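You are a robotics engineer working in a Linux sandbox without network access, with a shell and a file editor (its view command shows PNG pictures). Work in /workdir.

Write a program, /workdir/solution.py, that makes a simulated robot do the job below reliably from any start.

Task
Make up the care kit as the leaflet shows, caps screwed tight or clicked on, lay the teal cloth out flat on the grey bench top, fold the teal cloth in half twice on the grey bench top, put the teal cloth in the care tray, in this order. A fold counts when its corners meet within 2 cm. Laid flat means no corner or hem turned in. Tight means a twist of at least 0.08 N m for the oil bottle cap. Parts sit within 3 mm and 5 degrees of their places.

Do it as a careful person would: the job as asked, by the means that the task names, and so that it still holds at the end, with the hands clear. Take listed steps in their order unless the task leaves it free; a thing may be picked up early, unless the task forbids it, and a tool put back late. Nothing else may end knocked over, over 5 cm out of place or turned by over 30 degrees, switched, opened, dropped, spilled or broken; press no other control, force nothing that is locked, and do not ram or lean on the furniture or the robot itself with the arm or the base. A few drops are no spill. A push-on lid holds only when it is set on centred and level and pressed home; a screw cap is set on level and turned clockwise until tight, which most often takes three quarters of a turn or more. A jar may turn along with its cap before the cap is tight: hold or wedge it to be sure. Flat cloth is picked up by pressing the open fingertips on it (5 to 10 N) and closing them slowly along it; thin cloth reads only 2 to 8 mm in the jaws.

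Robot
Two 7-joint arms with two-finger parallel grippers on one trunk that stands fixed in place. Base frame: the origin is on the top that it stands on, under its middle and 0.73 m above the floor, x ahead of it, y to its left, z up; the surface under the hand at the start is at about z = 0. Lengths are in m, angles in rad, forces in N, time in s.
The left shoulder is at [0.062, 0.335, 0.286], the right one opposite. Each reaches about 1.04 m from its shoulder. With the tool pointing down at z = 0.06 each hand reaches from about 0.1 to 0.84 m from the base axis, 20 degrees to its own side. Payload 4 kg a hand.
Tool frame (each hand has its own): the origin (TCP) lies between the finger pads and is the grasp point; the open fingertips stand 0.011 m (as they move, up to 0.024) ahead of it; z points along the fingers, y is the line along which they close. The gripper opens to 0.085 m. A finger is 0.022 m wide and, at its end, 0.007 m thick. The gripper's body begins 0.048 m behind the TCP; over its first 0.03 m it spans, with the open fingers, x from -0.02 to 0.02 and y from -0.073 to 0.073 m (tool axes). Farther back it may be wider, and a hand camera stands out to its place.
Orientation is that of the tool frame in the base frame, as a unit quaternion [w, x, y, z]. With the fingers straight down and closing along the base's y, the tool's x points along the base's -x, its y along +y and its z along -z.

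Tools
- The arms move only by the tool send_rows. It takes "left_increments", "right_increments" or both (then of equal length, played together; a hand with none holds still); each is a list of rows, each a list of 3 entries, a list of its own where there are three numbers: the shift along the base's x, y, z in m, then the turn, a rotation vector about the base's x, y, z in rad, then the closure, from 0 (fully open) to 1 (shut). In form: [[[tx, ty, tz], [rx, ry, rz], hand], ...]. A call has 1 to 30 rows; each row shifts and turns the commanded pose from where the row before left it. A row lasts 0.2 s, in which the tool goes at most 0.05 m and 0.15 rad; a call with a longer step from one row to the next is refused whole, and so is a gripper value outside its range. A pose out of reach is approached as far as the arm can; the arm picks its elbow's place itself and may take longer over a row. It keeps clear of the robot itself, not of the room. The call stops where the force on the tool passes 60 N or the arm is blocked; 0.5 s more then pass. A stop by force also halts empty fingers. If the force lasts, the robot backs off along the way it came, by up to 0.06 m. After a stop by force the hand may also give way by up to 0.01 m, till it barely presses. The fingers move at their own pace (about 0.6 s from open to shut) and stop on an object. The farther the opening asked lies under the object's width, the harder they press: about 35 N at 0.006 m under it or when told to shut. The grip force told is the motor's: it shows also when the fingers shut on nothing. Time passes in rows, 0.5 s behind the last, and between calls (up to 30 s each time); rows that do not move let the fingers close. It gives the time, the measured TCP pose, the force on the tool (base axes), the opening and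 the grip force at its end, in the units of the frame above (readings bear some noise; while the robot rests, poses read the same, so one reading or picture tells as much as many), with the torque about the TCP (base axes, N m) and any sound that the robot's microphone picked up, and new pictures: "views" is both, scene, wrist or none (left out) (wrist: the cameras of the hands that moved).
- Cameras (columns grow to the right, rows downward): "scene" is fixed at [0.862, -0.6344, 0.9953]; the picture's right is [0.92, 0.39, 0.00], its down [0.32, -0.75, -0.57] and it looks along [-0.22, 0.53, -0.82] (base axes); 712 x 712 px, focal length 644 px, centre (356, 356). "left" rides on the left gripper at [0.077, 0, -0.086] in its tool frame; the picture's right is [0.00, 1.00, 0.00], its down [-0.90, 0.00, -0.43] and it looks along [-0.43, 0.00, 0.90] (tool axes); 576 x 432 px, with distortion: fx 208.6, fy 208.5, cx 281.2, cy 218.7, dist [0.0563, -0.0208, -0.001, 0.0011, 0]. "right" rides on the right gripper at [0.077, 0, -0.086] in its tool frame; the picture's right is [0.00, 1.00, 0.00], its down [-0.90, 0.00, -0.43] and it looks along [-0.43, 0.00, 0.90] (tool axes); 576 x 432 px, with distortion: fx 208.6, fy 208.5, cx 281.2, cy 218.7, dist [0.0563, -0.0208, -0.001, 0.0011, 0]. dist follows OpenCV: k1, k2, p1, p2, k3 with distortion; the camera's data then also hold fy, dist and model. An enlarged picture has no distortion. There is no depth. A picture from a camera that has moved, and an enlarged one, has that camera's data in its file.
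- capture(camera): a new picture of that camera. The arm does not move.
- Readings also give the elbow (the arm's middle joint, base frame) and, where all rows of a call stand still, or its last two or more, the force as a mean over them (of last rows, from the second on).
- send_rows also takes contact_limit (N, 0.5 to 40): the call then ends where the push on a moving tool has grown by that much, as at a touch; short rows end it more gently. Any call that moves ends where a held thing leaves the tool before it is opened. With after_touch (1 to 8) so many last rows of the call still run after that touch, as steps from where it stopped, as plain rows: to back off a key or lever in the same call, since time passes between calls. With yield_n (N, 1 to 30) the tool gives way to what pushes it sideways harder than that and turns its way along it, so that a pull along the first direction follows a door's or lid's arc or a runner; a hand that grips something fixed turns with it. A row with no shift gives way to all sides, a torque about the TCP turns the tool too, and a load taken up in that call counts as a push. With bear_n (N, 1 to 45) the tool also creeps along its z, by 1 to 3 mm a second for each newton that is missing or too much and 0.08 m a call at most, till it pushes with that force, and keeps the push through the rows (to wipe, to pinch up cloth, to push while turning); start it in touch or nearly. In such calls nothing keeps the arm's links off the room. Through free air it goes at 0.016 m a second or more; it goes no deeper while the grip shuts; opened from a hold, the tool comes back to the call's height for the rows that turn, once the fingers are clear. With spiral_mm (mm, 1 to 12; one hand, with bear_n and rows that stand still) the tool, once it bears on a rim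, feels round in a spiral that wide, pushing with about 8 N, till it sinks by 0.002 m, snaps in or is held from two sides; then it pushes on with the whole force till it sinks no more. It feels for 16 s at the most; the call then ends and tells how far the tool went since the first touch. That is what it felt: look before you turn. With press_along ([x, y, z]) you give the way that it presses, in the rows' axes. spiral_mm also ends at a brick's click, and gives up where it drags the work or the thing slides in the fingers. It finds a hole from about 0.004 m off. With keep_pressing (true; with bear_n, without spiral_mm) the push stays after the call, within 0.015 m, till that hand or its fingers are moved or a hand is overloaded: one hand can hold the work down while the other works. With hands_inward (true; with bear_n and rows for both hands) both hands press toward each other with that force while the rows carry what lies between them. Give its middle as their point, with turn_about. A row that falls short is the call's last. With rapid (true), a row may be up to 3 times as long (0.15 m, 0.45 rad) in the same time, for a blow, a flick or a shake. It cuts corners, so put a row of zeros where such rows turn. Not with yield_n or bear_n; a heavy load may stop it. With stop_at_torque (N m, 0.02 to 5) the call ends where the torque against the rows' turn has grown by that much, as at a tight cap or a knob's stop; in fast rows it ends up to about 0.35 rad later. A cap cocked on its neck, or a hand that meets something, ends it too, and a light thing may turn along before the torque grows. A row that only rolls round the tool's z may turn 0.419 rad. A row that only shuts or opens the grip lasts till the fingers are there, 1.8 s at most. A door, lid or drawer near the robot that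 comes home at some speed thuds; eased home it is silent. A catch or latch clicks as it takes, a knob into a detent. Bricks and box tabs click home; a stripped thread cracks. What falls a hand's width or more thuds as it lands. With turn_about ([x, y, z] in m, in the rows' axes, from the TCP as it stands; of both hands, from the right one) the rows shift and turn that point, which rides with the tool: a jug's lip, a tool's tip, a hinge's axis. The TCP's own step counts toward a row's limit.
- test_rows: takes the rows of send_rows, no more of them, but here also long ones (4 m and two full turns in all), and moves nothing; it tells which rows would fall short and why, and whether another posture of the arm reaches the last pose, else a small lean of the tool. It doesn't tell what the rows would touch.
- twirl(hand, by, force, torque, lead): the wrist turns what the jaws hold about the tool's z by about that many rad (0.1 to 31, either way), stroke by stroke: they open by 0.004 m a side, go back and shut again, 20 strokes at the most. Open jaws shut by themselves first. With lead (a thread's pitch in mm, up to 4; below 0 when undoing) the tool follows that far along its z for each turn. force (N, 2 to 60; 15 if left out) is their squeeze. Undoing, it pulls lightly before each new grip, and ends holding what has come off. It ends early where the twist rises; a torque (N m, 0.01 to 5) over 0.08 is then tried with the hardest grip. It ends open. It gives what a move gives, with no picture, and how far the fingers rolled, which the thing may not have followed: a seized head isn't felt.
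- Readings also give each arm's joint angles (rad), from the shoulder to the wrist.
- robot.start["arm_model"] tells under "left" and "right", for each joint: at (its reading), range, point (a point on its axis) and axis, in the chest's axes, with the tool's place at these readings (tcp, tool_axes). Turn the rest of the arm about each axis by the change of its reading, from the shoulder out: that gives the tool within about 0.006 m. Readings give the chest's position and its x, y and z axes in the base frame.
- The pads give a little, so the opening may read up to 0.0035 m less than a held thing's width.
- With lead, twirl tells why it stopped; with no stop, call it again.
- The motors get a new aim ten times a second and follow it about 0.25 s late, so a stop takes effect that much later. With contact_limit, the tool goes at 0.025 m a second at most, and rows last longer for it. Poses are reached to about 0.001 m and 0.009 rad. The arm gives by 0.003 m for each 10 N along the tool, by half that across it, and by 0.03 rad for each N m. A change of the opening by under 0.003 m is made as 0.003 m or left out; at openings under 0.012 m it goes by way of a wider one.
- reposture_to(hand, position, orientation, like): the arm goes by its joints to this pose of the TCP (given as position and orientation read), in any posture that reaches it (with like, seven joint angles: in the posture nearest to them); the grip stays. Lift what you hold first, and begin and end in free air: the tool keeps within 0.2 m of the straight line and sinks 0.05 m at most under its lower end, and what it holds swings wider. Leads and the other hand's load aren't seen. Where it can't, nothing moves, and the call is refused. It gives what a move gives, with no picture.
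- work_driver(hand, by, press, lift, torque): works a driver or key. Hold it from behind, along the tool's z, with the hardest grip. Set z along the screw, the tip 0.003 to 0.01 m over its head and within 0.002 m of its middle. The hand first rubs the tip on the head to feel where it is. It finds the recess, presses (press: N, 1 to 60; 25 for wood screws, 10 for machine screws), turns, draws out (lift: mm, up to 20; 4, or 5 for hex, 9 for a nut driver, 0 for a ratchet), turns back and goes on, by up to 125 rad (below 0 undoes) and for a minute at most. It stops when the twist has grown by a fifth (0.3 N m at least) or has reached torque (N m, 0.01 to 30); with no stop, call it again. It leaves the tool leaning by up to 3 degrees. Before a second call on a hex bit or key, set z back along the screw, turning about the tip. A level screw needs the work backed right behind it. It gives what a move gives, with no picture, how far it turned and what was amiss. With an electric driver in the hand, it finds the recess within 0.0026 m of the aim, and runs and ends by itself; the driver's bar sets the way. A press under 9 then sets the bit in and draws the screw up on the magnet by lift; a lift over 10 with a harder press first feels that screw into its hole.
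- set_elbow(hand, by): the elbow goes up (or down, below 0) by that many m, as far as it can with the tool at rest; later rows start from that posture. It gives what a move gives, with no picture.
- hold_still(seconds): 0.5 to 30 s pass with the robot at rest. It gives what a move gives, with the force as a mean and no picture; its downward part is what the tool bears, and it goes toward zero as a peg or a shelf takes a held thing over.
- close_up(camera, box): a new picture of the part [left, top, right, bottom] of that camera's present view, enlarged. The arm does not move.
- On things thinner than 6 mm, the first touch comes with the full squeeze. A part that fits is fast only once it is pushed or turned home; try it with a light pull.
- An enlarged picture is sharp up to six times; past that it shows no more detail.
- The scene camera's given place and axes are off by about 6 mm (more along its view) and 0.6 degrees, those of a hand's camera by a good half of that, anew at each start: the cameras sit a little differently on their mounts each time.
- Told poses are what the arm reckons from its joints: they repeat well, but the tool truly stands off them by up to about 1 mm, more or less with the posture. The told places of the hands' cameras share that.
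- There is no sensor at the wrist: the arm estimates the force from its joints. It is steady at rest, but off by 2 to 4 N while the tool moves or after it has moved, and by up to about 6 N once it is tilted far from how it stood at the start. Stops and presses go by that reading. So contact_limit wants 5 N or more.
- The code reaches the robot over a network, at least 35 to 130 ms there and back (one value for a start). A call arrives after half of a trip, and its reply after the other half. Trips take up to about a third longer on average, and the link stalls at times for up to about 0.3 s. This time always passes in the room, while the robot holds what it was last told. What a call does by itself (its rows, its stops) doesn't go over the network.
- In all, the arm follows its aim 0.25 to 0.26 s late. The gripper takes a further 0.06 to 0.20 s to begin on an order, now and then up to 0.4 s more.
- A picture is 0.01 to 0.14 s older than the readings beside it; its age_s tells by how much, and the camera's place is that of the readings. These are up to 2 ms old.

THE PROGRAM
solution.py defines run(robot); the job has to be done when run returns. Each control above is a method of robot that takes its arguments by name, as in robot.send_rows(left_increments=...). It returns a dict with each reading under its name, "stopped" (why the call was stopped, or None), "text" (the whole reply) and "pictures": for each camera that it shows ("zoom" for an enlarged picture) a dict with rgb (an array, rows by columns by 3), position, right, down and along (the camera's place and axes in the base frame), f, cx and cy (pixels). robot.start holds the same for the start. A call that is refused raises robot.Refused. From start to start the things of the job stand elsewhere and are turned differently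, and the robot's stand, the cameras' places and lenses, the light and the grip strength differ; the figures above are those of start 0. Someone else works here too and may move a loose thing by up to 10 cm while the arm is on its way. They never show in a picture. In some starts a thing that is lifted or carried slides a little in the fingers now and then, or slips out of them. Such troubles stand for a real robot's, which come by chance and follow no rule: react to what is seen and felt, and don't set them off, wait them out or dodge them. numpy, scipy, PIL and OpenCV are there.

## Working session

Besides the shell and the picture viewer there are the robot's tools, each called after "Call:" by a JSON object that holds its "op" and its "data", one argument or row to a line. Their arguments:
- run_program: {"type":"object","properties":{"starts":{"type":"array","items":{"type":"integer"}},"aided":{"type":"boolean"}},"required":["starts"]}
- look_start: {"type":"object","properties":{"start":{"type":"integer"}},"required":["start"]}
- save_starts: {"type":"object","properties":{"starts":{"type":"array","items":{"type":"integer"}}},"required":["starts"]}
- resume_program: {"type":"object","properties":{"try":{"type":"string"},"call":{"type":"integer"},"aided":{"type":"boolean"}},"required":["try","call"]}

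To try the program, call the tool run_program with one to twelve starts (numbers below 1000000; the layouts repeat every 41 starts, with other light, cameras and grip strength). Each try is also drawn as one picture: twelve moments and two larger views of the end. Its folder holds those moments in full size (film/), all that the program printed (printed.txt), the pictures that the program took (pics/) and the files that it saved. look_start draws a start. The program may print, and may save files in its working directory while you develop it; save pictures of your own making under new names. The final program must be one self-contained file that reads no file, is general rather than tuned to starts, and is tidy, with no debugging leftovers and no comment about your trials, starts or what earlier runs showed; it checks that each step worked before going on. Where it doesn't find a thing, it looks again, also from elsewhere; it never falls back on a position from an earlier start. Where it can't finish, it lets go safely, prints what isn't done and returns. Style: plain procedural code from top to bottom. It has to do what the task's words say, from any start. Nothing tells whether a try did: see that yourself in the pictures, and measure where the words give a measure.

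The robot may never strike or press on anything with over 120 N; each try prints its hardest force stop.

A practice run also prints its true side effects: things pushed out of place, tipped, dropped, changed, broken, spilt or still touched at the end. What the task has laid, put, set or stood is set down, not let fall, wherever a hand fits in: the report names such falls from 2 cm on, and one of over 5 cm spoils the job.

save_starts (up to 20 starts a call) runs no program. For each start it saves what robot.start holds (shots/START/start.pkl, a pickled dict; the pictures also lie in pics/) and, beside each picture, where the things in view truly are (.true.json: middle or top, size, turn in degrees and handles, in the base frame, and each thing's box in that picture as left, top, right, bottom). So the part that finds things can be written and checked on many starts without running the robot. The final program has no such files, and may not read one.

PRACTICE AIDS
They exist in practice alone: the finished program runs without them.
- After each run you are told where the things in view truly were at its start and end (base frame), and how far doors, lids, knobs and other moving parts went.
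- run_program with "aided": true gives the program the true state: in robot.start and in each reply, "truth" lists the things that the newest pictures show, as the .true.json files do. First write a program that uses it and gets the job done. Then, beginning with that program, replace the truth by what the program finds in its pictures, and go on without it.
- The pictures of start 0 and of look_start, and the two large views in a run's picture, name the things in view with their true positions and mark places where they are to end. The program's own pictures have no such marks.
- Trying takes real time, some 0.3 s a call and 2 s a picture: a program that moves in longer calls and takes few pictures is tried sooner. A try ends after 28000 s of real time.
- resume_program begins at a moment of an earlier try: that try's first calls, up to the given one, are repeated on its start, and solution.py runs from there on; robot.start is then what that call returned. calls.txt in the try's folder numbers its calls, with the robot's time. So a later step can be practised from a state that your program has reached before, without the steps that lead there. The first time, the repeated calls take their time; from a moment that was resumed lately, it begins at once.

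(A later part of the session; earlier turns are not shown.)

```bash
cd /workdir; cat runs/038_start43/log.txt | cut -c1-220 | tail -70; cat runs/038_start43/printed.txt | tail; ls runs/038_start43
```

```text
  mv t=170.1 w=316 (l 1 [0.4367, 0.2407, 0.1415] e [-1.3, 0.2, 0.4] gap 0.0275 14.0 F [0.0, 0.9, 1.7] q7 1.513 el 0.671 )
AIM [0.2862, 0.1339, 0.2872] [-0.0809, -0.0824, 0.3068]
  mv t=171.6 w=319 (l 1 [0.4377, 0.2409, 0.1323] e [-0.3, 0.4, 10.2] gap 0.0283 11.2 F [-0.2, -0.1, 1.4] q7 1.518 el 0.667 ) stopped in row 1 (left hand): the force on the tool changed by as much as was asked; the comman
DEPTH oil bottle cap [1.2499, 0.2962, 7.0847]
DEPTH oil bottle cap [1.2499, 0.2962, 7.0847]
  mv t=172.6 w=322 (l 1 [0.4369, 0.2403, 0.1329] e [-0.8, -0.6, 0.6] gap 0.0393 0.1 F [-0.6, 0.1, 0.8] q7 1.517 el 0.668 )
  mv t=173.4 w=323 (l 1 [0.4365, 0.2412, 0.1318] e [-1.0, -0.2, 0.5] gap 0.0393 0.1 F [-0.1, -1.2, 1.6] q7 1.52 el 0.668 )
TWIRL 0.052 the twist at the wrist rose to the torque asked for [0.4366, 0.2412, 0.1316]
  mv t=185.5 w=339 (l 1 [0.4366, 0.2412, 0.1316] e [0.0, 0.0, 0.0] gap 0.0384 0.0 F [1.6, -0.3, 0.7] q7 1.628 el 0.668 )
  mv t=186.8 w=341 (l 3 [0.4364, 0.2417, 0.2072] e [-0.2, 0.3, 0.6] gap 0.0384 0.1 F [1.1, -0.1, 0.2] q7 1.564 el 0.687 )
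  mv t=188.2 w=343 (l 4 [0.5293, 0.3375, 0.3141] e [-0.7, 0.5, 0.1] gap 0.0853 0.1 F [-1.3, 1.5, 0.9] q7 1.733 el 0.673 )
  snap 40 left
  mv t=191.2 w=350 (l 11 [0.5429, 0.4199, 0.3138] e [-0.1, -0.1, -0.2] gap 0.0853 0.1 F [2.3, 1.0, 1.3] q7 0.473 el 0.652 )
  snap 41 left
  mv t=194.1 w=354 (l 11 [0.5302, 0.4927, 0.3138] e [0.2, -0.3, -0.2] gap 0.0853 0.0 F [0.4, -0.4, 1.8] q7 -0.773 el 0.622 )
  snap 42 left
  mv t=197.0 w=361 (l 11 [0.5268, 0.4192, 0.3136] e [-0.2, -0.8, -0.4] gap 0.0853 0.0 F [-0.1, -0.4, 1.6] q7 -2.264 el 0.578 )
  snap 43 left
TRAY [0.5335, 0.3075, 0.0009] 1.5856 0.9866 None
MOUTH tin lid -0.617
found tin lid 1.2825 [0.6241, 0.5796, 0.0132] tilt 11.1 yaw 28 err [1.1, -0.4, 1.2] 11 44.0
NOTFOUND oil bottle cap 0.195
MOUTH soap bottle cap -0.9214
found soap bottle cap 1.4185 [0.5031, 0.6114, 0.0103] tilt 0.0 yaw 29 err [1.1, -0.6, 0.3] 0 169.0
found oil bottle 1.192 [0.437, 0.2418, 0.0587] tilt 0.5 yaw 91 err [1.0, -1.2, -0.3] 0 91.0
found tin 1.3661 [0.4371, 0.364, 0.0266] tilt 3.9 yaw 91 err [2.1, -0.0, 0.6] 0 74.0
found soap bottle 1.1077 [0.4372, 0.3, 0.053] tilt 0.7 yaw 91 err [1.2, -1.0, 1.0] 0 91.0
  mv t=198.6 w=365 (l 2 [0.5268, 0.4999, 0.3144] e [-0.2, -0.1, 0.4] gap 0.0853 0.1 F [0.8, 1.3, -0.8] q7 -2.147 el 0.575 )
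  snap 44 left
  mv t=201.5 w=370 (l 11 [0.5293, 0.5727, 0.3138] e [-0.7, -0.3, -0.2] gap 0.0853 0.1 F [0.9, 0.2, 1.8] q7 -0.653 el 0.606 )
  snap 45 left
  mv t=204.4 w=376 (l 11 [0.5425, 0.5003, 0.3141] e [-0.5, 0.3, 0.1] gap 0.0853 0.1 F [0.5, -0.9, 1.6] q7 0.62 el 0.642 )
  snap 46 left
  mv t=207.3 w=381 (l 11 [0.53, 0.4172, 0.314] e [0.0, 0.2, -0.0] gap 0.0853 0.1 F [0.8, 0.1, 1.9] q7 1.89 el 0.669 )
  snap 47 left
NOTFOUND oil bottle cap 0.0
  mv t=209.3 w=384 (l 5 [0.5295, 0.1772, 0.3144] e [-0.5, 0.2, 0.4] gap 0.0853 0.0 F [0.3, -0.5, 1.2] q7 1.367 el 0.663 )
  snap 48 left
  mv t=212.2 w=388 (l 11 [0.543, 0.2595, 0.3141] e [-0.0, -0.5, 0.1] gap 0.0853 0.0 F [-1.0, -0.4, -0.1] q7 0.101 el 0.658 )
  snap 49 left
  mv t=215.2 w=392 (l 11 [0.5295, 0.3326, 0.3143] e [-0.5, -0.4, 0.3] gap 0.0853 0.0 F [2.1, -0.3, 1.1] q7 -1.152 el 0.646 )
  snap 50 left
  mv t=218.1 w=396 (l 11 [0.5264, 0.2602, 0.314] e [-0.6, 0.2, -0.0] gap 0.0853 0.1 F [1.4, -0.5, 0.7] q7 -2.653 el 0.596 )
  snap 51 left
NOTFOUND oil bottle cap 0.0
  mv t=221.2 w=401 (l 5 [0.5258, 0.025, 0.3138] e [-1.2, 5.0, -0.2] gap 0.0853 0.1 F [0.0, 0.0, 0.6] q7 -3.067 el 0.482 )
  snap 52 left
  mv t=224.1 w=406 (l 11 [0.5305, 0.0935, 0.3134] e [0.5, 0.5, -0.6] gap 0.0853 0.0 F [-0.9, -1.1, 1.9] q7 -1.487 el 0.579 )
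  snap 53 left
  mv t=227.0 w=411 (l 11 [0.5433, 0.0209, 0.3134] e [0.3, 0.9, -0.6] gap 0.0853 0.2 F [-0.8, 0.0, 0.5] q7 -0.211 el 0.583 )
  snap 54 left
  mv t=229.9 w=417 (l 11 [0.5303, -0.062, 0.3137] e [0.3, 1.0, -0.3] gap 0.0853 0.1 F [1.2, 0.9, 1.0] q7 1.114 el 0.588 )
  snap 55 left
NOTFOUND oil bottle cap 0.0
SURVEY t=418 ()
  mv t=230.9 w=419 (l 1 [0.5312, -0.0607, 0.3135] e [0.9, 1.3, -0.2] gap 0.0853 0.0 F [0.9, -1.2, 0.9] q7 1.121 el 0.588 )
  mv t=231.7 w=420 (r 1 [0.4501, -0.2196, 0.3299] e [-0.1, 0.0, 0.0] gap 0.0853 0.0 F [-2.5, 1.7, -0.9] q7 1.395 el 0.695 )
  mv t=234.5 w=424 (r 11 [0.4505, -0.4495, 0.3298] e [0.5, 0.5, -0.2] gap 0.0853 0.1 F [-1.7, 1.6, -2.7] q7 0.511 el 0.69 )
  mv t=238.1 w=429 (l 11 [0.4505, 0.45, 0.33] e [0.5, 0.0, 0.0] gap 0.0853 0.1 F [-0.4, 0.2, 2.2] q7 0.707 el 0.672 )
  mv t=238.9 w=430 (r 1 [0.4504, -0.4496, 0.3297] e [0.4, 0.4, -0.3] gap 0.0853 0.0 F [-1.6, 0.3, -2.0] q7 0.511 el 0.69 )
  snap 56 scene
FINISH 238.9 431.9462
END {name:care tray centre:(0.532 0.308 0.015) size:(0.198 0.27 0.03) yaw:91.0 tilt:0 foot_top_z:(0.0 0.03)}
END {name:beeswax tin centre:(0.435 0.364 0.026) size:(0.054 0.054 0.04) yaw:74.0 tilt:0 foot_top_z:(0.006 0.046)}
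END {name:wood soap bottle centre:(0.436 0.301 0.052) size:(0.036 0.036 0.092) yaw:91.0 tilt:0 foot_top_z:(0.006 0.098)}
END {name:worktop oil bottle centre:(0.436 0.243 0.059) size:(0.042 0.042 0.105) yaw:91.0 tilt:0 foot_top_z:(0.006 0.111)}
END {name:oil bottle cap centre:(1.01 -0.817 -0.719) size:(0.029 0.029 0.017) yaw:-30.0 tilt:180 foot_top_z:(-0.728 -0.711)}
END {name:soap bottle cap centre:(0.502 0.612 0.01) size:(0.026 0.026 0.019) yaw:169.0 tilt:0 foot_top_z:(0.0 0.019)}
END {name:beeswax tin lid centre:(0.623 0.58 0.012) size:(0.055 0.055 0.013) yaw:44.0 tilt:11 foot_top_z:(-0.002 0.026)}
END {name:teal cloth centre:(0.571 0.004 0.021) corners:((0.482 0.106 0.001) (0.596 -0.11 0.022) (0.606 -0.1 0.001) (0.546 0.138 0.023)) top_z:0.061 own_corners:((0.606 -0.1 0.001) (0.588 -0.011 0.002) (0.482 0.106 0.001
Not done: make up the kit; fold the cloth and put it in the tray (not found: oil bottle cap).
calls.txt
d014_hand.png
d022_hand.png
d030_hand.png
d038_hand.png
film
film.png
log.txt
pics
printed.txt
solution.py
v001.pkl
v001.png
v002.pkl
v002.png
v003.pkl
v003.png
v004.pkl
v004.png
v005.pkl
v005.png
v006.pkl
v006.png
v007.pkl
v007.png
v008.pkl
v008.png
v009.pkl
v009.png
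v010.pkl
v010.png
v011.pkl
v011.png
v012.pkl
v012.png
v013.pkl
v013.png
v014.pkl
v014.png
v015.pkl
v015.png
v016.pkl
v016.png
v017.pkl
v017.png
v018.pkl
v018.png
v019.pkl
v019.png
v020.pkl
v020.png
v021.pkl
v021.png
v022.pkl
v022.png
v023.pkl
v023.png
v024.pkl
v024.png
v025.pkl
v025.png
v026.pkl
v026.png
v027.pkl
v027.png
v028.pkl
v028.png
v029.pkl
v029.png
v030.pkl
v030.png
v031.pkl
v031.png
v032.pkl
v032.png
v033.pkl
v033.png
v034.pkl
v034.png
v035.pkl
v035.png
v036.pkl
v036.png
v037.pkl
v037.png
v038.pkl
v038.png
v039.pkl
v039.png
v040.pkl
v040.png
v041.pkl
v041.png
v042.pkl
v042.png
v043.pkl
v043.png
v044.pkl
v044.png
v045.pkl
v045.png
v046.pkl
v046.png
v047.pkl
v047.png
v048.pkl
v048.png
v049.pkl
v049.png
v050.pkl
v050.png
v051.pkl
v051.png
v052.pkl
v052.png
v053.pkl
v053.png
v054.pkl
v054.png
v055.pkl
v055.png
v056.pkl
v056.png
```

```bash
cd /workdir; cat src/bb_kit.py
```

```text
# ---------------------------------------------------------------- keeping clear

LOW = {OIL: 0.056, SOAP: 0.046, TIN: 0.0205, OIL_CAP: 0.003, SOAP_CAP: 0.004, LID: 0.0025}
BITE_OF = {OIL: 0.012, SOAP: 0.012, TIN: 0.007, OIL_CAP: 0.007, SOAP_CAP: 0.007, LID: 0.006}
BEARS_AT = {OIL: 0.006, SOAP: 0.006, TIN: 0.006, OIL_CAP: 0.0085, SOAP_CAP: 0.005, LID: 0.005}


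def hand_points(gap):
    """Points on the fingers, the gripper's body, its camera and the wrist, in the tool's frame."""
    tip, half = reach_of_tips(gap), gap / 2
    fingers = [(x, s * (half + y), tip - back)
               for back, wide, thick in ((0, 0.011, 0.007), (0.012, 0.011, 0.012), (0.024, 0.011, 0.014), (0.036, 0.014, 0.024),
                                         (0.048, 0.02, 0.034))
               for x in (-wide, 0, wide) for y in (0, thick) for s in (-1, 1)]
    body = [(x, y, z) for x in (-0.02, 0.02) for y in np.linspace(-0.073, 0.073, 9) for z in (-0.048, -0.075)]
    camera = block((55, 80, 102), (-17, 17), (-73, -110)), block((50, 78), (-48, -16, 16, 48), (-130, -170))
    wrist = rings((-80, 43), (-130, 47), (-190, 48), (-250, 48), (-320, 60))[::4]
    return np.vstack([fingers, body, *camera, wrist])


def off_box(points, c, R, low, high):
    q = (points - c) @ R
    out = np.maximum(vec(*low) - q, q - vec(*high))
    return np.linalg.norm(np.maximum(out, 0), axis=-1) + np.minimum(out.max(-1), 0)


def room(points, but=()):
    """The least distance from these points to anything that stands on the bench or beside it."""
    level = np.eye(3)
    boxes = [(0 * EZ, level, (0, 0.4, 0), (0.367, 0.77, 0.062)), (0 * EZ, level, (0, 0.42, 0), (0.345, 0.75, 0.13)),
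             (vec(0.358, 0, 0), rot(-0.63 * EY), (-0.1, -0.11, 0), (0, 0.38, 0.34)),
             (0 * EZ, level, (0.69, 0.65, 0.28), (0.9, 0.9, 0.34))]
    if "board" in S and "board" not in but:
        boxes.append((*S["board"], (-0.125, -0.065, 0), (0.125, 0.065, 0.008)))
    if "tray" not in but:
        boxes += [(*S["tray"], low / 1000, high / 1000) for low, high in (
            (vec(-99, 59, 0), vec(99, 135, 24.4)), (vec(-99, -135, 0), vec(99, 59, 6)), (vec(-99, -135, 0), vec(-93, 59, 30)),
            (vec(93, -135, 0), vec(99, 59, 30)), (vec(-99, -135, 0), vec(99, -129, 30)))]
    gaps = [off_box(points, *box).min() for box in boxes] + [points[..., 2].min() + 0.004 * ("bench" in but)]
    for name, (c, R) in S["things"].items():
        if name not in but:
            q, r = (points - c) @ R, RADIUS[name]
            if name != OIL:
                q = np.stack([np.hypot(q[..., 0], q[..., 1]), 0 * q[..., 0], q[..., 2]], -1)
            gaps.append(off_box(q, 0 * EZ, level, (-r, -r, 0), (r, r, HEIGHT[name])).min())
    return min(gaps)


def strain(h, p, R):
    """0 for a pose that is easy to reach, 1 at the edge of the reach."""
    span = arm_span(h, p, R)
    return max(0, (span - 0.66) / 0.055, (0.36 - span) / 0.07) ** 2


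def travel(p, R, gap=None):
    """Takes the left hand to a pose by the lowest way that passes clear, going round things while it carries a part."""
    start, R0, load = S["left"]["aim"], S["left"]["aim_R"], S["held"]
    points, stops = hand_points(max(S["left"]["gap"], gap or 0)), []
    if load:
        points = np.vstack([points, S["grip"][0] + np.vstack(PIECES[load])[::3] @ S["grip"][1].T])
        stops = [c + far * heading(a) for c, far in ((p, 0.08), ((start + p) / 2, 0.09)) for a in np.arange(8) * np.pi / 4]
        stops = [q for q in stops if 0.41 < q[0] < 0.68 and (in_compartment(q) or S["tray"][0][1] < q[1] < 0.66)]
    turning, ways = 0.3 * roll_along("left", [(p, R)])[1][0], []
    for z, stop, turn_at in itertools.product(np.arange(min(start[2], p[2]), 0.33, 0.012), [p] + stops, (1, 3)):
        high = max(z, p[2])
        corners = np.array([start, at(start, max(z, start[2])), at(stop, high if stop is p else z), at(stop, high), at(p, high), p])
        lengths = np.linalg.norm(np.diff(corners, axis=0), axis=1)
        lengths[turn_at] = max(lengths[turn_at], turning)
        ways.append((lengths @ (corners[1:, 2] + corners[:-1, 2]), corners[1:], [R0] * turn_at + [R] * (5 - turn_at)))
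    for _, corners, axes in sorted(ways, key=lambda way: way[0]):
        legs = [{"left": (q, leaned("left", q, A) if q[2] > p[2] else A, gap), "speed": 0.18} for q, A in zip(corners, axes)]
        swept = rows_for(legs[:1] + [dict(leg, speed=0.08) for leg in legs[1:4]])["left"][len(rows_for(legs[:1])["left"]) - 1:]
        if room(np.array([q + points @ A.T for q, A, _ in swept]), [load]) > 0.011:
            break
    trace("WAY", corners[:4])
    return done(move(*[part for leg in legs for part in (leg, {})][:-1]))


# ---------------------------------------------------------------- looking for the parts

def look_round(h, centre, stations, radius):
    """Pictures of a spot from places round it, taken in the order that suits the wrist."""
    if abs(wrap(yaw_of(S[h]["R"]) - stations[-1][3])) < abs(wrap(yaw_of(S[h]["R"]) - stations[0][3])):
        stations = stations[::-1]
    views = []
    if S[h]["p"][2] < 0.2:
        go(h, at(S[h]["p"], 0.22), down(yaw_of(S[h]["R"])) if S[h]["p"][2] > 0.12 else None)
    for x, y, z, yaw in stations:
        p = hand_for_eye(h, centre + vec(x, y, z), down(yaw))
        go(h, p, leaned(h, p, down(yaw)), None if S["held"] else OPEN)
        views.append(snap(h, centre, radius, 0.0))
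    return views


def look_over_goods(shift):
    stations = ((-0.1, 0, 0.4, 0), (-0.02, 0.15, 0.4, -np.pi / 2), (0.07, 0, 0.4, -np.pi), (-0.02, -0.16, 0.4, -1.5 * np.pi))
    return look_round("left", GOODS + shift * EY, stations, 0.28)


def calibrate_left():
    """Finds the tray, and from its edges as seen from far and near the camera's true place on the hand."""
    for shift in (0, -0.16, 0.08):
        views = look_over_goods(shift)
        set_white(views)
        if find_tray(views, np.zeros(6)):
            near = [(*(0.04 * heading(yaw))[:2], 0.22, yaw) for yaw in (-0.25 * np.pi, -0.75 * np.pi, -1.25 * np.pi)]
            views += look_round("left", S["tray"][0], near, 0.18)
            if keep_tray(*fit_tray(*S["tray"], views, S["left"]["mount"])):
                return
    raise Failed("the tray was not found")


def off_seat(name):
    """How far a part is beside its place, how far above it, and how far it leans."""
    c, R = S["things"][name]
    off = middle_of(name, c, R) - middle_of(name, *seat_of(name))
    return norm(off[:2]), off[2], np.arccos(min(R[2, 2], 1))


def is_home(name):
    beside, above, lean = off_seat(name)
    return beside < 0.003 and abs(above) < 0.002 and lean < 0.08 + 0.06 * (name in CLOSES)


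def survey():
    """Finds the tray, the board and the parts anew, and looks again from elsewhere while something is missing."""
    missing = ["tray"]
    for shift in (0, 0.08, -0.16, -0.4):
        views = look_over_goods(shift)
        if "tray" in missing:
            if not find_tray(views):
                continue
            board = rectangle(views, "board", 0.008)
            if board:
                S["board"] = board[0], rot(EZ * board[1])
            missing = [name for name in (LID, OIL_CAP, SOAP_CAP, OIL, TIN, SOAP) if name != S["held"]]
        for name in missing:
            capped = any(CLOSES.get(cap) == name and off_seat(cap)[0] < 0.015 for cap in S["things"])
            if not (capped and name in S["placed"]):
                find_part(name, views)
        missing = [name for name in missing if name not in S["things"]]
        if not missing:
            break
    trace("survey")
    if missing:
        raise Failed("not found: " + ", ".join(missing))
    S["placed"] = [name for name in S["placed"] if is_home(name)]


def follow(name):
    """Looks whether a loose part is still where it was, and takes its place anew from close by."""
    c, R = S["things"][name]
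    v = snap("left", middle_of(name, c, R), 0.5 * np.hypot(HEIGHT[name], 2 * RADIUS[name]) + 0.012)
    upright = R[2, 2] > 0.9999
    loose = (0.004, 0.004, 1e-4, 1e-3, 1e-3, 0.1) if upright else (0.001, 0.001, 0.001, 0.01, 0.01, 0.02)
    c1, R1, merit = fit_part(name, c, R, [v], (0.004, 0.003, 0.002, 0.001, 0.001), loose)
    trace("FOLLOW", name, merit, 1000 * (c1 - c), np.degrees(rotvec(R1 @ R.T)))
    S["things"][name] = c1, R1
    return merit > 0.7


# ---------------------------------------------------------------- making up the kit

def grasp_on(name, side, lean, low, short):
    """The tool's pose in a part's own frame."""
    R = down(side, lean)
    hold = low + BITE_OF[name] * np.cos(lean) + 0.011 * abs(np.sin(lean))
    bite = BITE_OF[name]
    if abs(lean) > 1:
        hold, bite = (low - 0.008 if name in (OIL, SOAP) else HEIGHT[name] / 2), 0.007
    return hold * EZ - (reach_of_tips(2 * RADIUS[name]) - bite + short) * R[:, 2], R


def tool_for(c, R):
    """The tool's pose that brings the part in the hand to the pose c, R."""
    axes = R @ S["grip"][1].T
    return c - axes @ S["grip"][0], axes


def ways_to_set(name, grasp, aside, before=()):
    """Poses for a part held in this grasp, on its seat or aside in the tray's compartment, the easiest first."""
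    points, ways = grasp[0] + hand_points(2 * RADIUS[name] + 0.008) @ grasp[1].T, []
    stance = np.eye(3)
    if aside and grasp[1][2, 2] > -0.6:
        up = -unit(grasp[1][:, 2] * (1, 1, 0))
        stance = np.array([-EZ, np.cross(up, -EZ), up])
    for yaw in np.arange(0, 2 * np.pi, np.pi / 2 if name == OIL and not aside else np.pi / 12):
        c, R = seat_of(name)[0], S["tray"][1] @ rot(EZ * yaw) @ stance
        if aside:
            c = S["tray"][0] + S["tray"][1] @ vec(0, -0.04, 0.006) - at(R[:, 2], 0) * HEIGHT[name] / 2
            c = c + EZ * RADIUS[name] * (R[2, 2] < 0.5)
        p, axes = c + R @ grasp[0], R @ grasp[1]
        clear = room(c + points @ R.T, (name, "tray", CLOSES.get(name)))
        most, turns = roll_along("left", [*before, (p, axes)])
        cost = 3 * strain("left", p + 0.035 * EZ, axes) + 300 * max(0, 0.012 - clear) + 0.06 * sum(turns) + 2 * max(0, most - 2.6)
        if aside:
            cost += 2 + (R[2, 2] < 0.5) * (5 + 3 * strain("left", c + 0.04 * (EZ + R[:, 2]), frame(-R[:, 2] - EZ, np.cross(R[:, 2], EZ))))
        elif name in CLOSES:
            cost += 0.5 * (axes[:, 1] @ S["tray"][1][:, 0]) ** 2 + 20 * max(0, 0.9 + axes[2, 2])
        else:
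            cost += 0.9 * min(1, 3 * abs(np.sin(yaw) if name == OIL else wrap(yaw)))
        ways.append((cost, c, R))
    return sorted(ways, key=lambda way: way[0])


def ways_to_take(name):
    """Grasps that keep clear of all else, each with its cost and the opening to come in with."""
    c, R = S["things"][name]
    width, ways = 2 * RADIUS[name], []
    mine = [name, CLOSES.get(name)] if off_seat(name)[0] < 0.02 else [name]
    sides = np.arange(4) * np.pi / 2 if name == OIL else bearing(np.cross(R[2], EZ)) + np.arange(24) * np.pi / 12
    lows = (LOW[name], LOW[name] - 0.02) if name in (OIL, SOAP) else (LOW[name],)
    leans = np.radians([0, 12, -12, 24, -24, 36, -36, 48, -48, 90, -90, 132, -132])
    for lean, side, low in itertools.product(leans, sides, lows):
        axes = R @ down(side, lean)
        tilt = np.arccos(min(-axes[2, 2], 1))
        if tilt > 0.96 or (low < LOW[name] and abs(lean) < 0.8):
            continue
        for short, slack in ((0, 0.02), (0, 0.009), (0.003, 0.02), (0.003, 0.009)):
            grasp = grasp_on(name, side, lean, low, short)
            p = c + R @ grasp[0]
            points = p + np.vstack([hand_points(width + slack), hand_points(width)[:60]]) @ axes.T
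            clear = min(room(points, (*mine, "bench", "board")), room(points - 0.04 * axes[:, 2], mine), room(points, mine) + 0.004)
            if clear > 0.001:
                cost = min(lean ** 2 + 1.2 * abs(lean), 1.7) + 0.7 * tilt ** 2 + 0.7 * axes[2, 1] ** 2 + 150 * short + 20 * (LOW[name] - low)
                cost += 3 * strain("left", p - 0.06 * axes[:, 2], axes) + 500 * max(0, 0.006 - clear) + 20 * max(0, 0.02 - clear)
                ways.append((cost + 20 * (0.02 - slack), grasp, width + slack))
            if clear > 0.005:
                break
    return sorted(ways, key=lambda way: way[0])


def plan_grasp(name):
    """The grasp and opening that suit both taking a part and setting it down; and whether it has to go aside first."""
    c, R = S["things"][name]
    plans = []
    for cost, grasp, gap in ways_to_take(name):
        if len(plans) > 8 and cost > min(plan[0] for plan in plans):
            break
        pose = c + R @ grasp[0], R @ grasp[1]
        for aside in (False, True) if grasp[1][2, 2] < -0.6 else (True,):
            futile = aside and in_compartment(c) and abs(R[2, 2] - (grasp[1][2, 2] < -0.6)) < 0.05
            plans.append((cost + 4 * futile + ways_to_set(name, grasp, aside, [pose])[0][0], grasp, gap, aside, pose))
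    for cost, grasp, gap, aside, (p, axes) in sorted(plans, key=lambda plan: plan[0])[:8]:
        if reachable({"left": (p - 0.06 * axes[:, 2], axes)}, {"left": (p,)}):
            trace("PLAN", name, cost, np.degrees(np.arccos(-grasp[1][2, 2])), gap, aside, axes[:, 2], np.degrees(yaw_of(axes)))
            return grasp, gap, aside
    raise Failed("there is no way to take the " + name)


def holding(name):
    return abs(S["left"]["gap"] - 2 * RADIUS[name] + 0.002) < 0.005


def let_go(name, by=0.075):
    """Opens the left hand a little and draws it back along its fingers."""
    go("left", gap=2 * RADIUS[name] + 0.01)
    go("left", S["left"]["p"] - by * S["left"]["R"][:, 2], speed=0.15)
    S["held"] = None


def take(name, grasp, gap):
    depth = ((np.vstack(PIECES[name]) - grasp[0]) @ -grasp[1][:, 2]).max()
    for back in (depth + 0.085, depth + 0.04, 0):
        c, R = S["things"][name]
        axes = R @ grasp[1]
        p = c + R @ grasp[0] - back * axes[:, 2]
        if back > depth + 0.05:
            arrived = travel(p, leaned("left", p, axes), gap)
        else:
            arrived = done(go("left", p, axes, speed=0.15 if back else 0.1))
        if not arrived or (back and not follow(name)):
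            go("left", S["left"]["p"] - 0.05 * S["left"]["R"][:, 2])
            return False
    go("left", gap=0.0)
    trace("GRIP", name, S["left"]["gap"], S["left"]["force"])
    if not holding(name):
        let_go(name)
        return False
    p, axes = S["left"]["p"], S["left"]["R"]
    own = frame(axes.T @ R[:, 2] * (1, 0, 1), grasp[1][1])
    height = (p - c) @ R[:, 2]
    S["grip"] = axes.T @ (c + R[:, 2] * height - p) * (1, 0, 1) - own[:, 2] * height, own
    S["held"] = name
    del S["things"][name]
    return True


def in_hand():
    return S["left"]["p"] + S["left"]["R"] @ S["grip"][0], S["left"]["R"] @ S["grip"][1]


def check_grip(name):
    """Looks how the part sits in the fingers; only a clear slide is let change more than its sideways place."""
    c, R = in_hand()
    v = snap("left", middle_of(name, c, R), 0.5 * np.hypot(HEIGHT[name], 2 * RADIUS[name]) + 0.012)
    across = abs(R.T @ S["left"]["R"][:, 1]) * (1, 1, 0)
    fine = (0.003, 0.002, 0.001, 0.0007)
    near = fit_part(name, c, R, [v], (0.004, *fine), (0.003, 0.003, 0.0003, 1e-5, 1e-5, 0.005))
    loose = (*(0.008 - 0.006 * across), *(0.005 + 0.15 * across))
    free = max((fit_part(name, c - drop * EZ, R, [v], (0.006, 0.004, *fine), loose) for drop in (0, 0.006, 0.012)), key=lambda t: t[2])
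    shift = norm(middle_of(name, *free[:2]) - middle_of(name, *near[:2]))
    tilt = HEIGHT[name] * norm(free[1][:, 2] - R[:, 2])
    slid = free[2] > near[2] + 0.2 and max(shift, tilt) > 0.003
    trace("INHAND", name, near[2], 1000 * (near[0] - c), free[2], 1000 * (free[0] - c), np.degrees(rotvec(free[1] @ R.T)), slid)
    c, R, _ = free if slid else near
    trace("img", "hand", drawn(v, name, c, R))
    S["grip"] = S["left"]["R"].T @ (c - S["left"]["p"]), S["left"]["R"].T @ R


def steer(c, R):
    """Brings the part in the hand to a pose, making up for what the arm falls short by."""
    p, axes = tool_for(c, R)
    left = S["left"]
    go("left", left["aim"] + p - left["p"], axes @ left["R"].T @ left["aim_R"], speed=0.1)


def best_way(name, aside):
    return ways_to_set(name, (-S["grip"][1].T @ S["grip"][0], S["grip"][1].T), aside)[0][1:]


def set_aside(name):
    """Sets the part in the hand down in the tray's compartment, from where it can be taken anew."""
    c, R = best_way(name, True)
    if travel(*tool_for(c + 0.035 * EZ, R)):
        go("left", S["left"]["aim"] - 0.045 * EZ, contact_limit=6)
    S["things"][name] = in_hand()
    let_go(name)


def push_down(force, rows=8, **options):
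    """Pushes straight down with a force for a while, and eases off again."""
    move({"left": (), "rows": rows}, bear_n=force, press_along=[0, 0, -1], **options)
    go("left", S["left"]["p"] + EZ * 0.00025 * max(S["left"]["force"][2], 0))
    resync("left")


def clicked():
    return "snap" in S["heard"] or "click" in S["heard"]


def set_in(name):
    """Carries the part in the hand to its place and lowers it till it bears; tells whether it went in."""
    own = S["tray"][1].T @ best_way(name, False)[1]
    depth = SUNK.get(name, RIM - 0.006)

    def above(height):
        return seat_of(name)[0] + EZ * (depth + height), S["tray"][1] @ own

    def went_in():
        trace("DEPTH", name, 1000 * (in_hand()[0] - seat_of(name)[0]))
        return in_hand()[0][2] - seat_of(name)[0][2] < BEARS_AT[name] or clicked()

    if not travel(*tool_for(*above(0.018))) or not holding(name):
        return False
    check_grip(name)
    S["things"][name] = in_hand()
    v = snap("left", at(seat_of(name)[0], RIM), 0.11, 0.0)
    old=S["tray"][0]
    seen = keep_tray(*fit(tray_edges, *S["tray"], [v], (0.004, 0.003, 0.002, 0.001, 0.0007), (0.005, 0.005, 0.0003, 1e-4, 1e-4, 0.03)))
    trace("MOVED", 1000*(S["tray"][0]-old))
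    del S["things"][name]
    if not seen:
        survey()
        return False
    for height in (0.005, 0.003):
        steer(*above(height))
    trace("AIM", 1000 * (in_hand()[0] - above(height)[0]), np.degrees(rotvec(in_hand()[1] @ above(0)[1].T)))
    S["heard"] = ""
    go("left", S["left"]["aim"] - EZ * (depth + 0.006), contact_limit=8)
    if holding(name) and not went_in():
        push_down(10, 2, spiral_mm=2.5)
    if holding(name) and not went_in():
        go("left", S["left"]["p"] + 0.02 * EZ, speed=0.1)
        return False
    return holding(name)


def press_home(name):
    """Presses a cap that sits on its container home with the shut fingertips."""
    top = seat_of(name)[0] + EZ * (HEIGHT[name] + reach_of_tips(0))
    if not travel(top + 0.015 * EZ, down(yaw_of(S["left"]["R"])), 0.0):
        return False
    S["heard"] = ""
    go("left", top - 0.004 * EZ, contact_limit=6)
    for force in (20, 36):
        if not clicked():
            push_down(force)
    height = S["left"]["p"][2] - top[2]
    trace("PRESS", name, clicked(), 1000 * height)
    go("left", S["left"]["p"] + 0.04 * EZ)
    return clicked() or height < 0.001


def screw_tight():
    """Takes the oil bottle's cap from straight above and turns it till the twist rises."""
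    cap = middle_of(OIL_CAP, *S["things"][OIL_CAP])
    p = cap + EZ * (grasp_on(OIL_CAP, 0, 0, LOW[OIL_CAP], 0)[0][2] - HEIGHT[OIL_CAP] / 2)
    R, gap = down(yaw_of(S["left"]["R"])), 2 * RADIUS[OIL_CAP] + 0.01
    if norm(S["left"]["p"] - p) > 0.03 and not travel(p + 0.04 * EZ, R, gap):
        return False
    go("left", p, R, gap, speed=0.1)
    to_go = 2 * np.pi * off_seat(OIL_CAP)[1] / 0.003
    for by in (float(np.clip(to_go, 1.5, 11.5)), 1.5, 1.5, 1.5, 1.5, 1.5):
        reply = note(S["robot"].twirl(hand="left", by=by, force=20, torque=0.13, lead=3))
        resync("left")
        S["left"]["grip"] = closure(S["left"]["gap"])
        trace("TWIRL", reply["fingers rolled"], reply["stopped"], S["left"]["p"])
        if reply["stopped"]:
            break
    let_go(OIL_CAP)
    return "twist" in (reply["stopped"] or "")


def put_in_place(name):
    """One go at a part; tells whether it felt as it should."""
    beside, above, lean = off_seat(name)
    if name in CLOSES and beside < 0.003 and above < BEARS_AT[name] and lean < 0.14:
        return screw_tight() if name == OIL_CAP else press_home(name)
    grasp, gap, aside = plan_grasp(name)
    if not take(name, grasp, gap):
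        return False
    if aside or not any(holding(name) and set_in(name) for _ in range(3)):
        set_aside(name) if holding(name) else let_go(name)
        return False
    S["things"][name] = in_hand()
    if name == OIL_CAP:
        S["things"][name] = at(seat_of(name)[0], min(in_hand()[0][2], seat_of(name)[0][2] + 0.006)), seat_of(name)[1]
        go("left", gap=2 * RADIUS[name] + 0.01)
        return screw_tight()
    if name in CLOSES and not clicked():
        push_down(17)
    let_go(name)
    return name not in CLOSES or clicked() or press_home(name)


def by_joints(h):
    """Takes an arm by its joints to an easy posture on its own side."""
    x, y, z, w = Rotation.from_matrix(down(-np.pi)).as_quat()
    try:
        note(S["robot"].reposture_to(hand=h, position=[0.5, 0.42 * SIDE_OF[h], 0.33], orientation=[w, x, y, z],
                                     like=[0.4, 0.4, 0.5, 1.5, -0.2, 1.3, 0.3]))
    except S["robot"].Refused as refusal:
        trace("REFUSED", str(refusal))
    resync(h)


def ready_arms():
    move({h: (at(S[h]["p"], 0.33), None, OPEN) for h in HANDS}, {"right": (vec(0.45, -0.22, 0.33), down(-np.pi / 2))})
    if abs(S["left"]["q"][0] - 0.5) > 0.8 or S["left"]["q"][6] > 0:
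        by_joints("left")


def make_kit():
    """Stands the containers in their pockets and closes them; each part counts once it is both felt and seen home."""
    calibrate_left()
    for _ in range(24):
        survey()
        todo = [name for name in (TIN, OIL, SOAP, OIL_CAP, SOAP_CAP, LID) if name not in S["placed"]]
        if not todo:
            return
        if put_in_place(todo[0]):
            S["placed"].append(todo[0])
    raise Failed("not in place: " + ", ".join(todo))
```

```bash
cd /workdir; grep -n "" runs/038_start43/log.txt | cut -c1-330 | sed -n '/snap 3[3-9]/,$p' | head -32; for s in 41 47 48 49 50 52 54 60 65 67 68; do echo $s; grep -E "DEPTH oil bottle cap|TWIRL" runs/038_start$s/log.txt | cut -c1-150; done
```

```text
162:  snap 33 left
163:  mv t=151.1 w=282 (l 11 [0.5428, 0.4202, 0.3138] e [-0.2, 0.2, -0.2] gap 0.0853 0.1 F [-0.2, -0.1, 0.6] q7 0.457 el 0.653 )
164:  snap 34 left
165:  mv t=154.1 w=286 (l 11 [0.53, 0.3372, 0.3143] e [0.0, 0.2, 0.3] gap 0.0853 0.0 F [1.2, 0.9, 1.2] q7 1.698 el 0.674 )
166:  snap 35 left
167:TRAY [0.5336, 0.3074, 0.0008] 1.5865 0.9843 None
168:MOUTH tin lid -0.6
169:found tin lid 1.2833 [0.624, 0.5796, 0.0129] tilt 11.2 yaw 28 err [1.0, -0.4, 0.9] 11 44.0
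170:MOUTH oil bottle cap -0.7609
171:found oil bottle cap 1.2812 [0.4959, 0.5307, 0.0172] tilt 0.0 yaw 57 err [0.9, -0.3, 0.2] 0 126.0
172:MOUTH soap bottle cap -0.9269
173:found soap bottle cap 1.392 [0.503, 0.6115, 0.0102] tilt 0.0 yaw 29 err [1.0, -0.5, 0.2] 0 169.0
174:found oil bottle 1.1509 [0.4368, 0.2419, 0.0582] tilt 0.3 yaw 91 err [0.8, -1.1, -0.8] 0 91.0
175:found tin 1.3308 [0.4373, 0.3638, 0.0264] tilt 4.0 yaw 91 err [2.3, -0.2, 0.4] 0 74.0
176:found soap bottle 1.1253 [0.4372, 0.2998, 0.0527] tilt 0.6 yaw 91 err [1.2, -1.2, 0.7] 0 91.0
177:SURVEY t=288 ((soap bottle [1.2, -0.2, 0.6]))
178:PLAN oil bottle cap 0.2494 0.0 0.0486 False [-0.0, -0.0, -1.0] 88.3103
179:WAY [[0.53, 0.337, 0.314], [0.4959, 0.5307, 0.1105], [0.4959, 0.5307, 0.1105], [0.4959, 0.5307, 0.1105]]
180:  mv t=160.2 w=295 (l 16 [0.4955, 0.5308, 0.1108] e [-0.4, 0.1, 0.3] gap 0.0483 0.0 F [0.3, -0.3, 1.4] q7 2.267 el 0.624 )
181:  snap 36 left
182:FOLLOW oil bottle cap 1.1269 [0.0099, -0.5795, 0.0077] [-0.0008, 0.0002, 0.0]
183:  mv t=161.4 w=297 (l 2 [0.4957, 0.5309, 0.0654] e [-0.2, 0.8, -0.1] gap 0.0483 0.1 F [0.6, -2.4, 2.3] q7 2.286 el 0.605 )
184:  snap 37 left
185:FOLLOW oil bottle cap 1.188 [-0.1925, 0.0207, 0.0116] [-0.0003, 0.0003, 0.0]
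186:  mv t=162.5 w=299 (l 2 [0.4953, 0.5308, 0.0354] e [-0.4, 0.7, 0.3] gap 0.0483 0.1 F [1.6, -1.2, 3.8] q7 2.3 el 0.59 )
187:  mv t=163.7 w=301 (l 1 [0.4951, 0.5308, 0.035] e [-0.6, 0.7, -0.1] gap 0.0288 22.8 F [1.6, -0.9, 3.0] q7 2.3 el 0.59 )
188:GRIP oil bottle cap 0.0288 [1.6, -0.9, 3.0]
189:WAY [[0.4957, 0.5301, 0.0951], [0.4376, 0.2424, 0.1562], [0.4376, 0.2424, 0.1562], [0.4376, 0.2424, 0.1562]]
190:  mv t=168.2 w=310 (l 18 [0.4367, 0.2426, 0.1566] e [-0.9, 0.2, 0.4] gap 0.0275 14.8 F [0.7, 0.0, 1.4] q7 1.501 el 0.675 )
191:  snap 38 left
192:INHAND oil bottle cap 0.0783 [0.9934, 1.4862, 0.0075] 0.1754 [0.4015, -2.6123, -3.3169] [0.3284, 0.9993, 0.0037] False
193:  snap 39 left
41
DEPTH oil bottle cap [-0.6582, 0.4674, 2.1551]
DEPTH oil bottle cap [-0.6582, 0.4674, 2.1551]
TWIRL 4.52 None [0.4483, 0.2388, 0.125]
TWIRL 1.501 None [0.4486, 0.2394, 0.1246]
TWIRL 1.501 None [0.4487, 0.2397, 0.1238]
TWIRL 1.501 None [0.4478, 0.2399, 0.1234]
TWIRL 1.501 None [0.4482, 0.2395, 0.1231]
TWIRL 1.501 None [0.4484, 0.2385, 0.1222]
TWIRL 0.489 the twist at the wrist rose to the torque asked for [0.4475, 0.2376, 0.125]
47
DEPTH oil bottle cap [-0.6504, 0.1641, 5.5686]
DEPTH oil bottle cap [-0.6504, 0.1641, 5.5686]
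TWIRL 11.502 None [0.4573, 0.2196, 0.1237]
TWIRL 0.733 the twist at the wrist rose to the torque asked for [0.4582, 0.2195, 0.1227]
48
DEPTH oil bottle cap [-0.8696, 0.2789, 5.9827]
DEPTH oil bottle cap [-0.8696, 0.2789, 5.9827]
TWIRL 11.502 None [0.4245, 0.2311, 0.1252]
TWIRL 1.065 the twist at the wrist rose to the torque asked for [0.4245, 0.2311, 0.1244]
49
DEPTH oil bottle cap [-0.5497, 0.547, 5.837]
DEPTH oil bottle cap [-0.5497, 0.547, 5.837]
TWIRL 11.502 None [0.4314, 0.2694, 0.1259]
TWIRL 0.716 the twist at the wrist rose to the torque asked for [0.4305, 0.2705, 0.1252]
50
DEPTH oil bottle cap [-0.1472, 0.1905, 10.8106]
DEPTH oil bottle cap [2.9074, -0.6722, 6.427]
TWIRL 11.502 None [0.4627, 0.2231, 0.1266]
TWIRL 1.065 the twist at the wrist rose to the torque asked for [0.4627, 0.2228, 0.1261]
52
DEPTH oil bottle cap [0.3, 0.2503, 6.3242]
DEPTH oil bottle cap [0.3, 0.2503, 6.3242]
TWIRL 11.502 None [0.4204, 0.2408, 0.1245]
TWIRL 1.047 the twist at the wrist rose to the torque asked for [0.4204, 0.2406, 0.1235]
54
DEPTH oil bottle cap [0.2874, -0.6467, 10.9565]
DEPTH oil bottle cap [2.0913, -0.8912, 5.8627]
TWIRL 11.502 None [0.4925, 0.3422, 0.1235]
TWIRL 0.733 the twist at the wrist rose to the torque asked for [0.4939, 0.3434, 0.1232]
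60
DEPTH oil bottle cap [-0.7071, 0.0563, 5.8736]
DEPTH oil bottle cap [-0.7071, 0.0563, 5.8736]
TWIRL 11.502 None [0.4273, 0.2268, 0.1251]
TWIRL 0.838 the twist at the wrist rose to the torque asked for [0.4278, 0.2266, 0.1248]
65
DEPTH oil bottle cap [0.5531, 0.0632, 12.928]
DEPTH oil bottle cap [-1.6555, -0.0063, 6.1898]
TWIRL 11.502 None [0.4189, 0.232, 0.1257]
TWIRL 0.733 the twist at the wrist rose to the torque asked for [0.4194, 0.2323, 0.1253]
67
DEPTH oil bottle cap [0.44, 0.1625, 5.9792]
DEPTH oil bottle cap [0.44, 0.1625, 5.9792]
TWIRL 11.502 None [0.4903, 0.1566, 0.1265]
TWIRL 0.977 the twist at the wrist rose to the torque asked for [0.4895, 0.1569, 0.1264]
68
DEPTH oil bottle cap [0.041, 0.9251, 5.799]
DEPTH oil bottle cap [0.041, 0.9251, 5.799]
TWIRL 11.502 None [0.4274, 0.233, 0.1268]
TWIRL 0.942 the twist at the wrist rose to the torque asked for [0.4278, 0.233, 0.1259]
```

```bash
cd /workdir; python3 -c "
from PIL import Image
ims=[Image.open('runs/038_start43/'+n).convert('RGB').resize((500,500)) for n in ('v037.png','d038_hand.png','v039.png')]
ims+=[Image.open('runs/038_start41/'+n).convert('RGB').resize((500,500)) for n in ('v037.png','d038_hand.png','v039.png')]
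m=Image.new('RGB',(1500,1000))
for i,im in enumerate(ims): m.paste(im,((i%3)*500,(i//3)*500))
m.save('tmp/m.png')
"; grep -E "INHAND oil bottle cap|GRIP oil bottle cap" runs/038_start*/log.txt | cut -c1-200; sed -n 193,197p runs/038_start43/log.txt | cut -c1-250
```

```text
runs/038_start41/log.txt:GRIP oil bottle cap 0.0288 [-1.7, -0.3, 0.3]
runs/038_start41/log.txt:INHAND oil bottle cap 1.1218 [0.3749, -0.6496, 0.3316] 1.1644 [0.6686, 0.2245, 1.093] [0.3898, -0.9442, -0.0016] False
runs/038_start43/log.txt:GRIP oil bottle cap 0.0288 [1.6, -0.9, 3.0]
runs/038_start43/log.txt:INHAND oil bottle cap 0.0783 [0.9934, 1.4862, 0.0075] 0.1754 [0.4015, -2.6123, -3.3169] [0.3284, 0.9993, 0.0037] False
runs/038_start47/log.txt:GRIP oil bottle cap 0.0289 [-2.3, -1.0, 1.2]
runs/038_start47/log.txt:INHAND oil bottle cap 1.1361 [0.7827, -0.5434, 0.2492] 1.2209 [0.9066, -0.2411, 0.8392] [-1.251, -0.2282, -0.0026] False
runs/038_start48/log.txt:GRIP oil bottle cap 0.0288 [-1.1, -0.1, 0.6]
runs/038_start48/log.txt:INHAND oil bottle cap 1.0279 [0.6077, 0.3323, 0.144] 1.0413 [0.7941, -0.0074, 0.6192] [0.3649, -3.0869, 0.0034] False
runs/038_start49/log.txt:GRIP oil bottle cap 0.0284 [-1.3, -0.2, 0.2]
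runs/038_start49/log.txt:INHAND oil bottle cap 1.0541 [0.6617, 0.044, 0.1694] 1.0605 [0.4408, -0.1153, 0.6771] [1.0083, -0.6809, 0.0009] False
runs/038_start50/log.txt:GRIP oil bottle cap 0.0288 [0.4, 1.4, 0.4]
runs/038_start50/log.txt:INHAND oil bottle cap 0.9514 [-0.5, 0.2991, 0.1798] 0.9676 [-0.4354, 0.1803, 0.5777] [1.8315, -0.0406, -0.0055] False
runs/038_start52/log.txt:GRIP oil bottle cap 0.0288 [-1.3, 1.0, -0.1]
runs/038_start52/log.txt:INHAND oil bottle cap 0.9985 [0.8332, 0.8404, 0.2607] 1.0552 [0.8642, 0.4602, 0.9039] [1.0536, -0.1033, 0.0001] False
runs/038_start54/log.txt:GRIP oil bottle cap 0.0287 [-1.4, -1.2, 0.6]
runs/038_start54/log.txt:INHAND oil bottle cap 0.9454 [-0.3035, 0.6674, 0.2946] 1.229 [0.4443, 0.4327, 1.5946] [0.2428, 1.9361, -0.0114] False
runs/038_start60/log.txt:GRIP oil bottle cap 0.0288 [1.4, 0.7, 1.5]
runs/038_start60/log.txt:INHAND oil bottle cap 1.1785 [-0.2411, 0.3299, 0.2572] 1.2678 [-0.1741, 0.6896, 0.8453] [-0.5751, 0.8156, -0.0023] False
runs/038_start65/log.txt:GRIP oil bottle cap 0.0288 [2.1, 0.5, -1.6]
runs/038_start65/log.txt:INHAND oil bottle cap 1.0027 [0.0636, -1.0729, 0.3016] 1.2599 [0.0983, -0.5344, 0.8511] [-1.4957, 0.4184, -0.003] False
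runs/038_start67/log.txt:GRIP oil bottle cap 0.0284 [-0.6, 0.5, 0.1]
runs/038_start67/log.txt:INHAND oil bottle cap 0.923 [-1.1893, 0.5553, 0.0888] 0.9458 [-1.1358, -0.0058, 0.4909] [-1.0986, 1.2074, 0.0097] False
runs/038_start68/log.txt:GRIP oil bottle cap 0.0288 [0.0, -0.5, -0.6]
runs/038_start68/log.txt:INHAND oil bottle cap 1.0124 [0.4635, 0.1985, 0.1297] 1.0203 [0.5138, 0.1263, 0.408] [1.4807, -0.4488, -0.0068] False
  snap 39 left
TRAY [0.5334, 0.3072, 0.0008] 1.5878 0.7546 None
MOVED [-0.2321, -0.2731, 0.0499]
  mv t=169.3 w=315 (l 1 [0.4358, 0.2404, 0.1429] e [-1.5, 0.0, 0.1] gap 0.0275 14.6 F [1.3, 0.4, 2.8] q7 1.506 el 0.671 )
  mv t=170.1 w=316 (l 1 [0.4367, 0.2407, 0.1415] e [-1.3, 0.2, 0.4] gap 0.0275 14.0 F [0.0, 0.9, 1.7] q7 1.513 el 0.671 )
```

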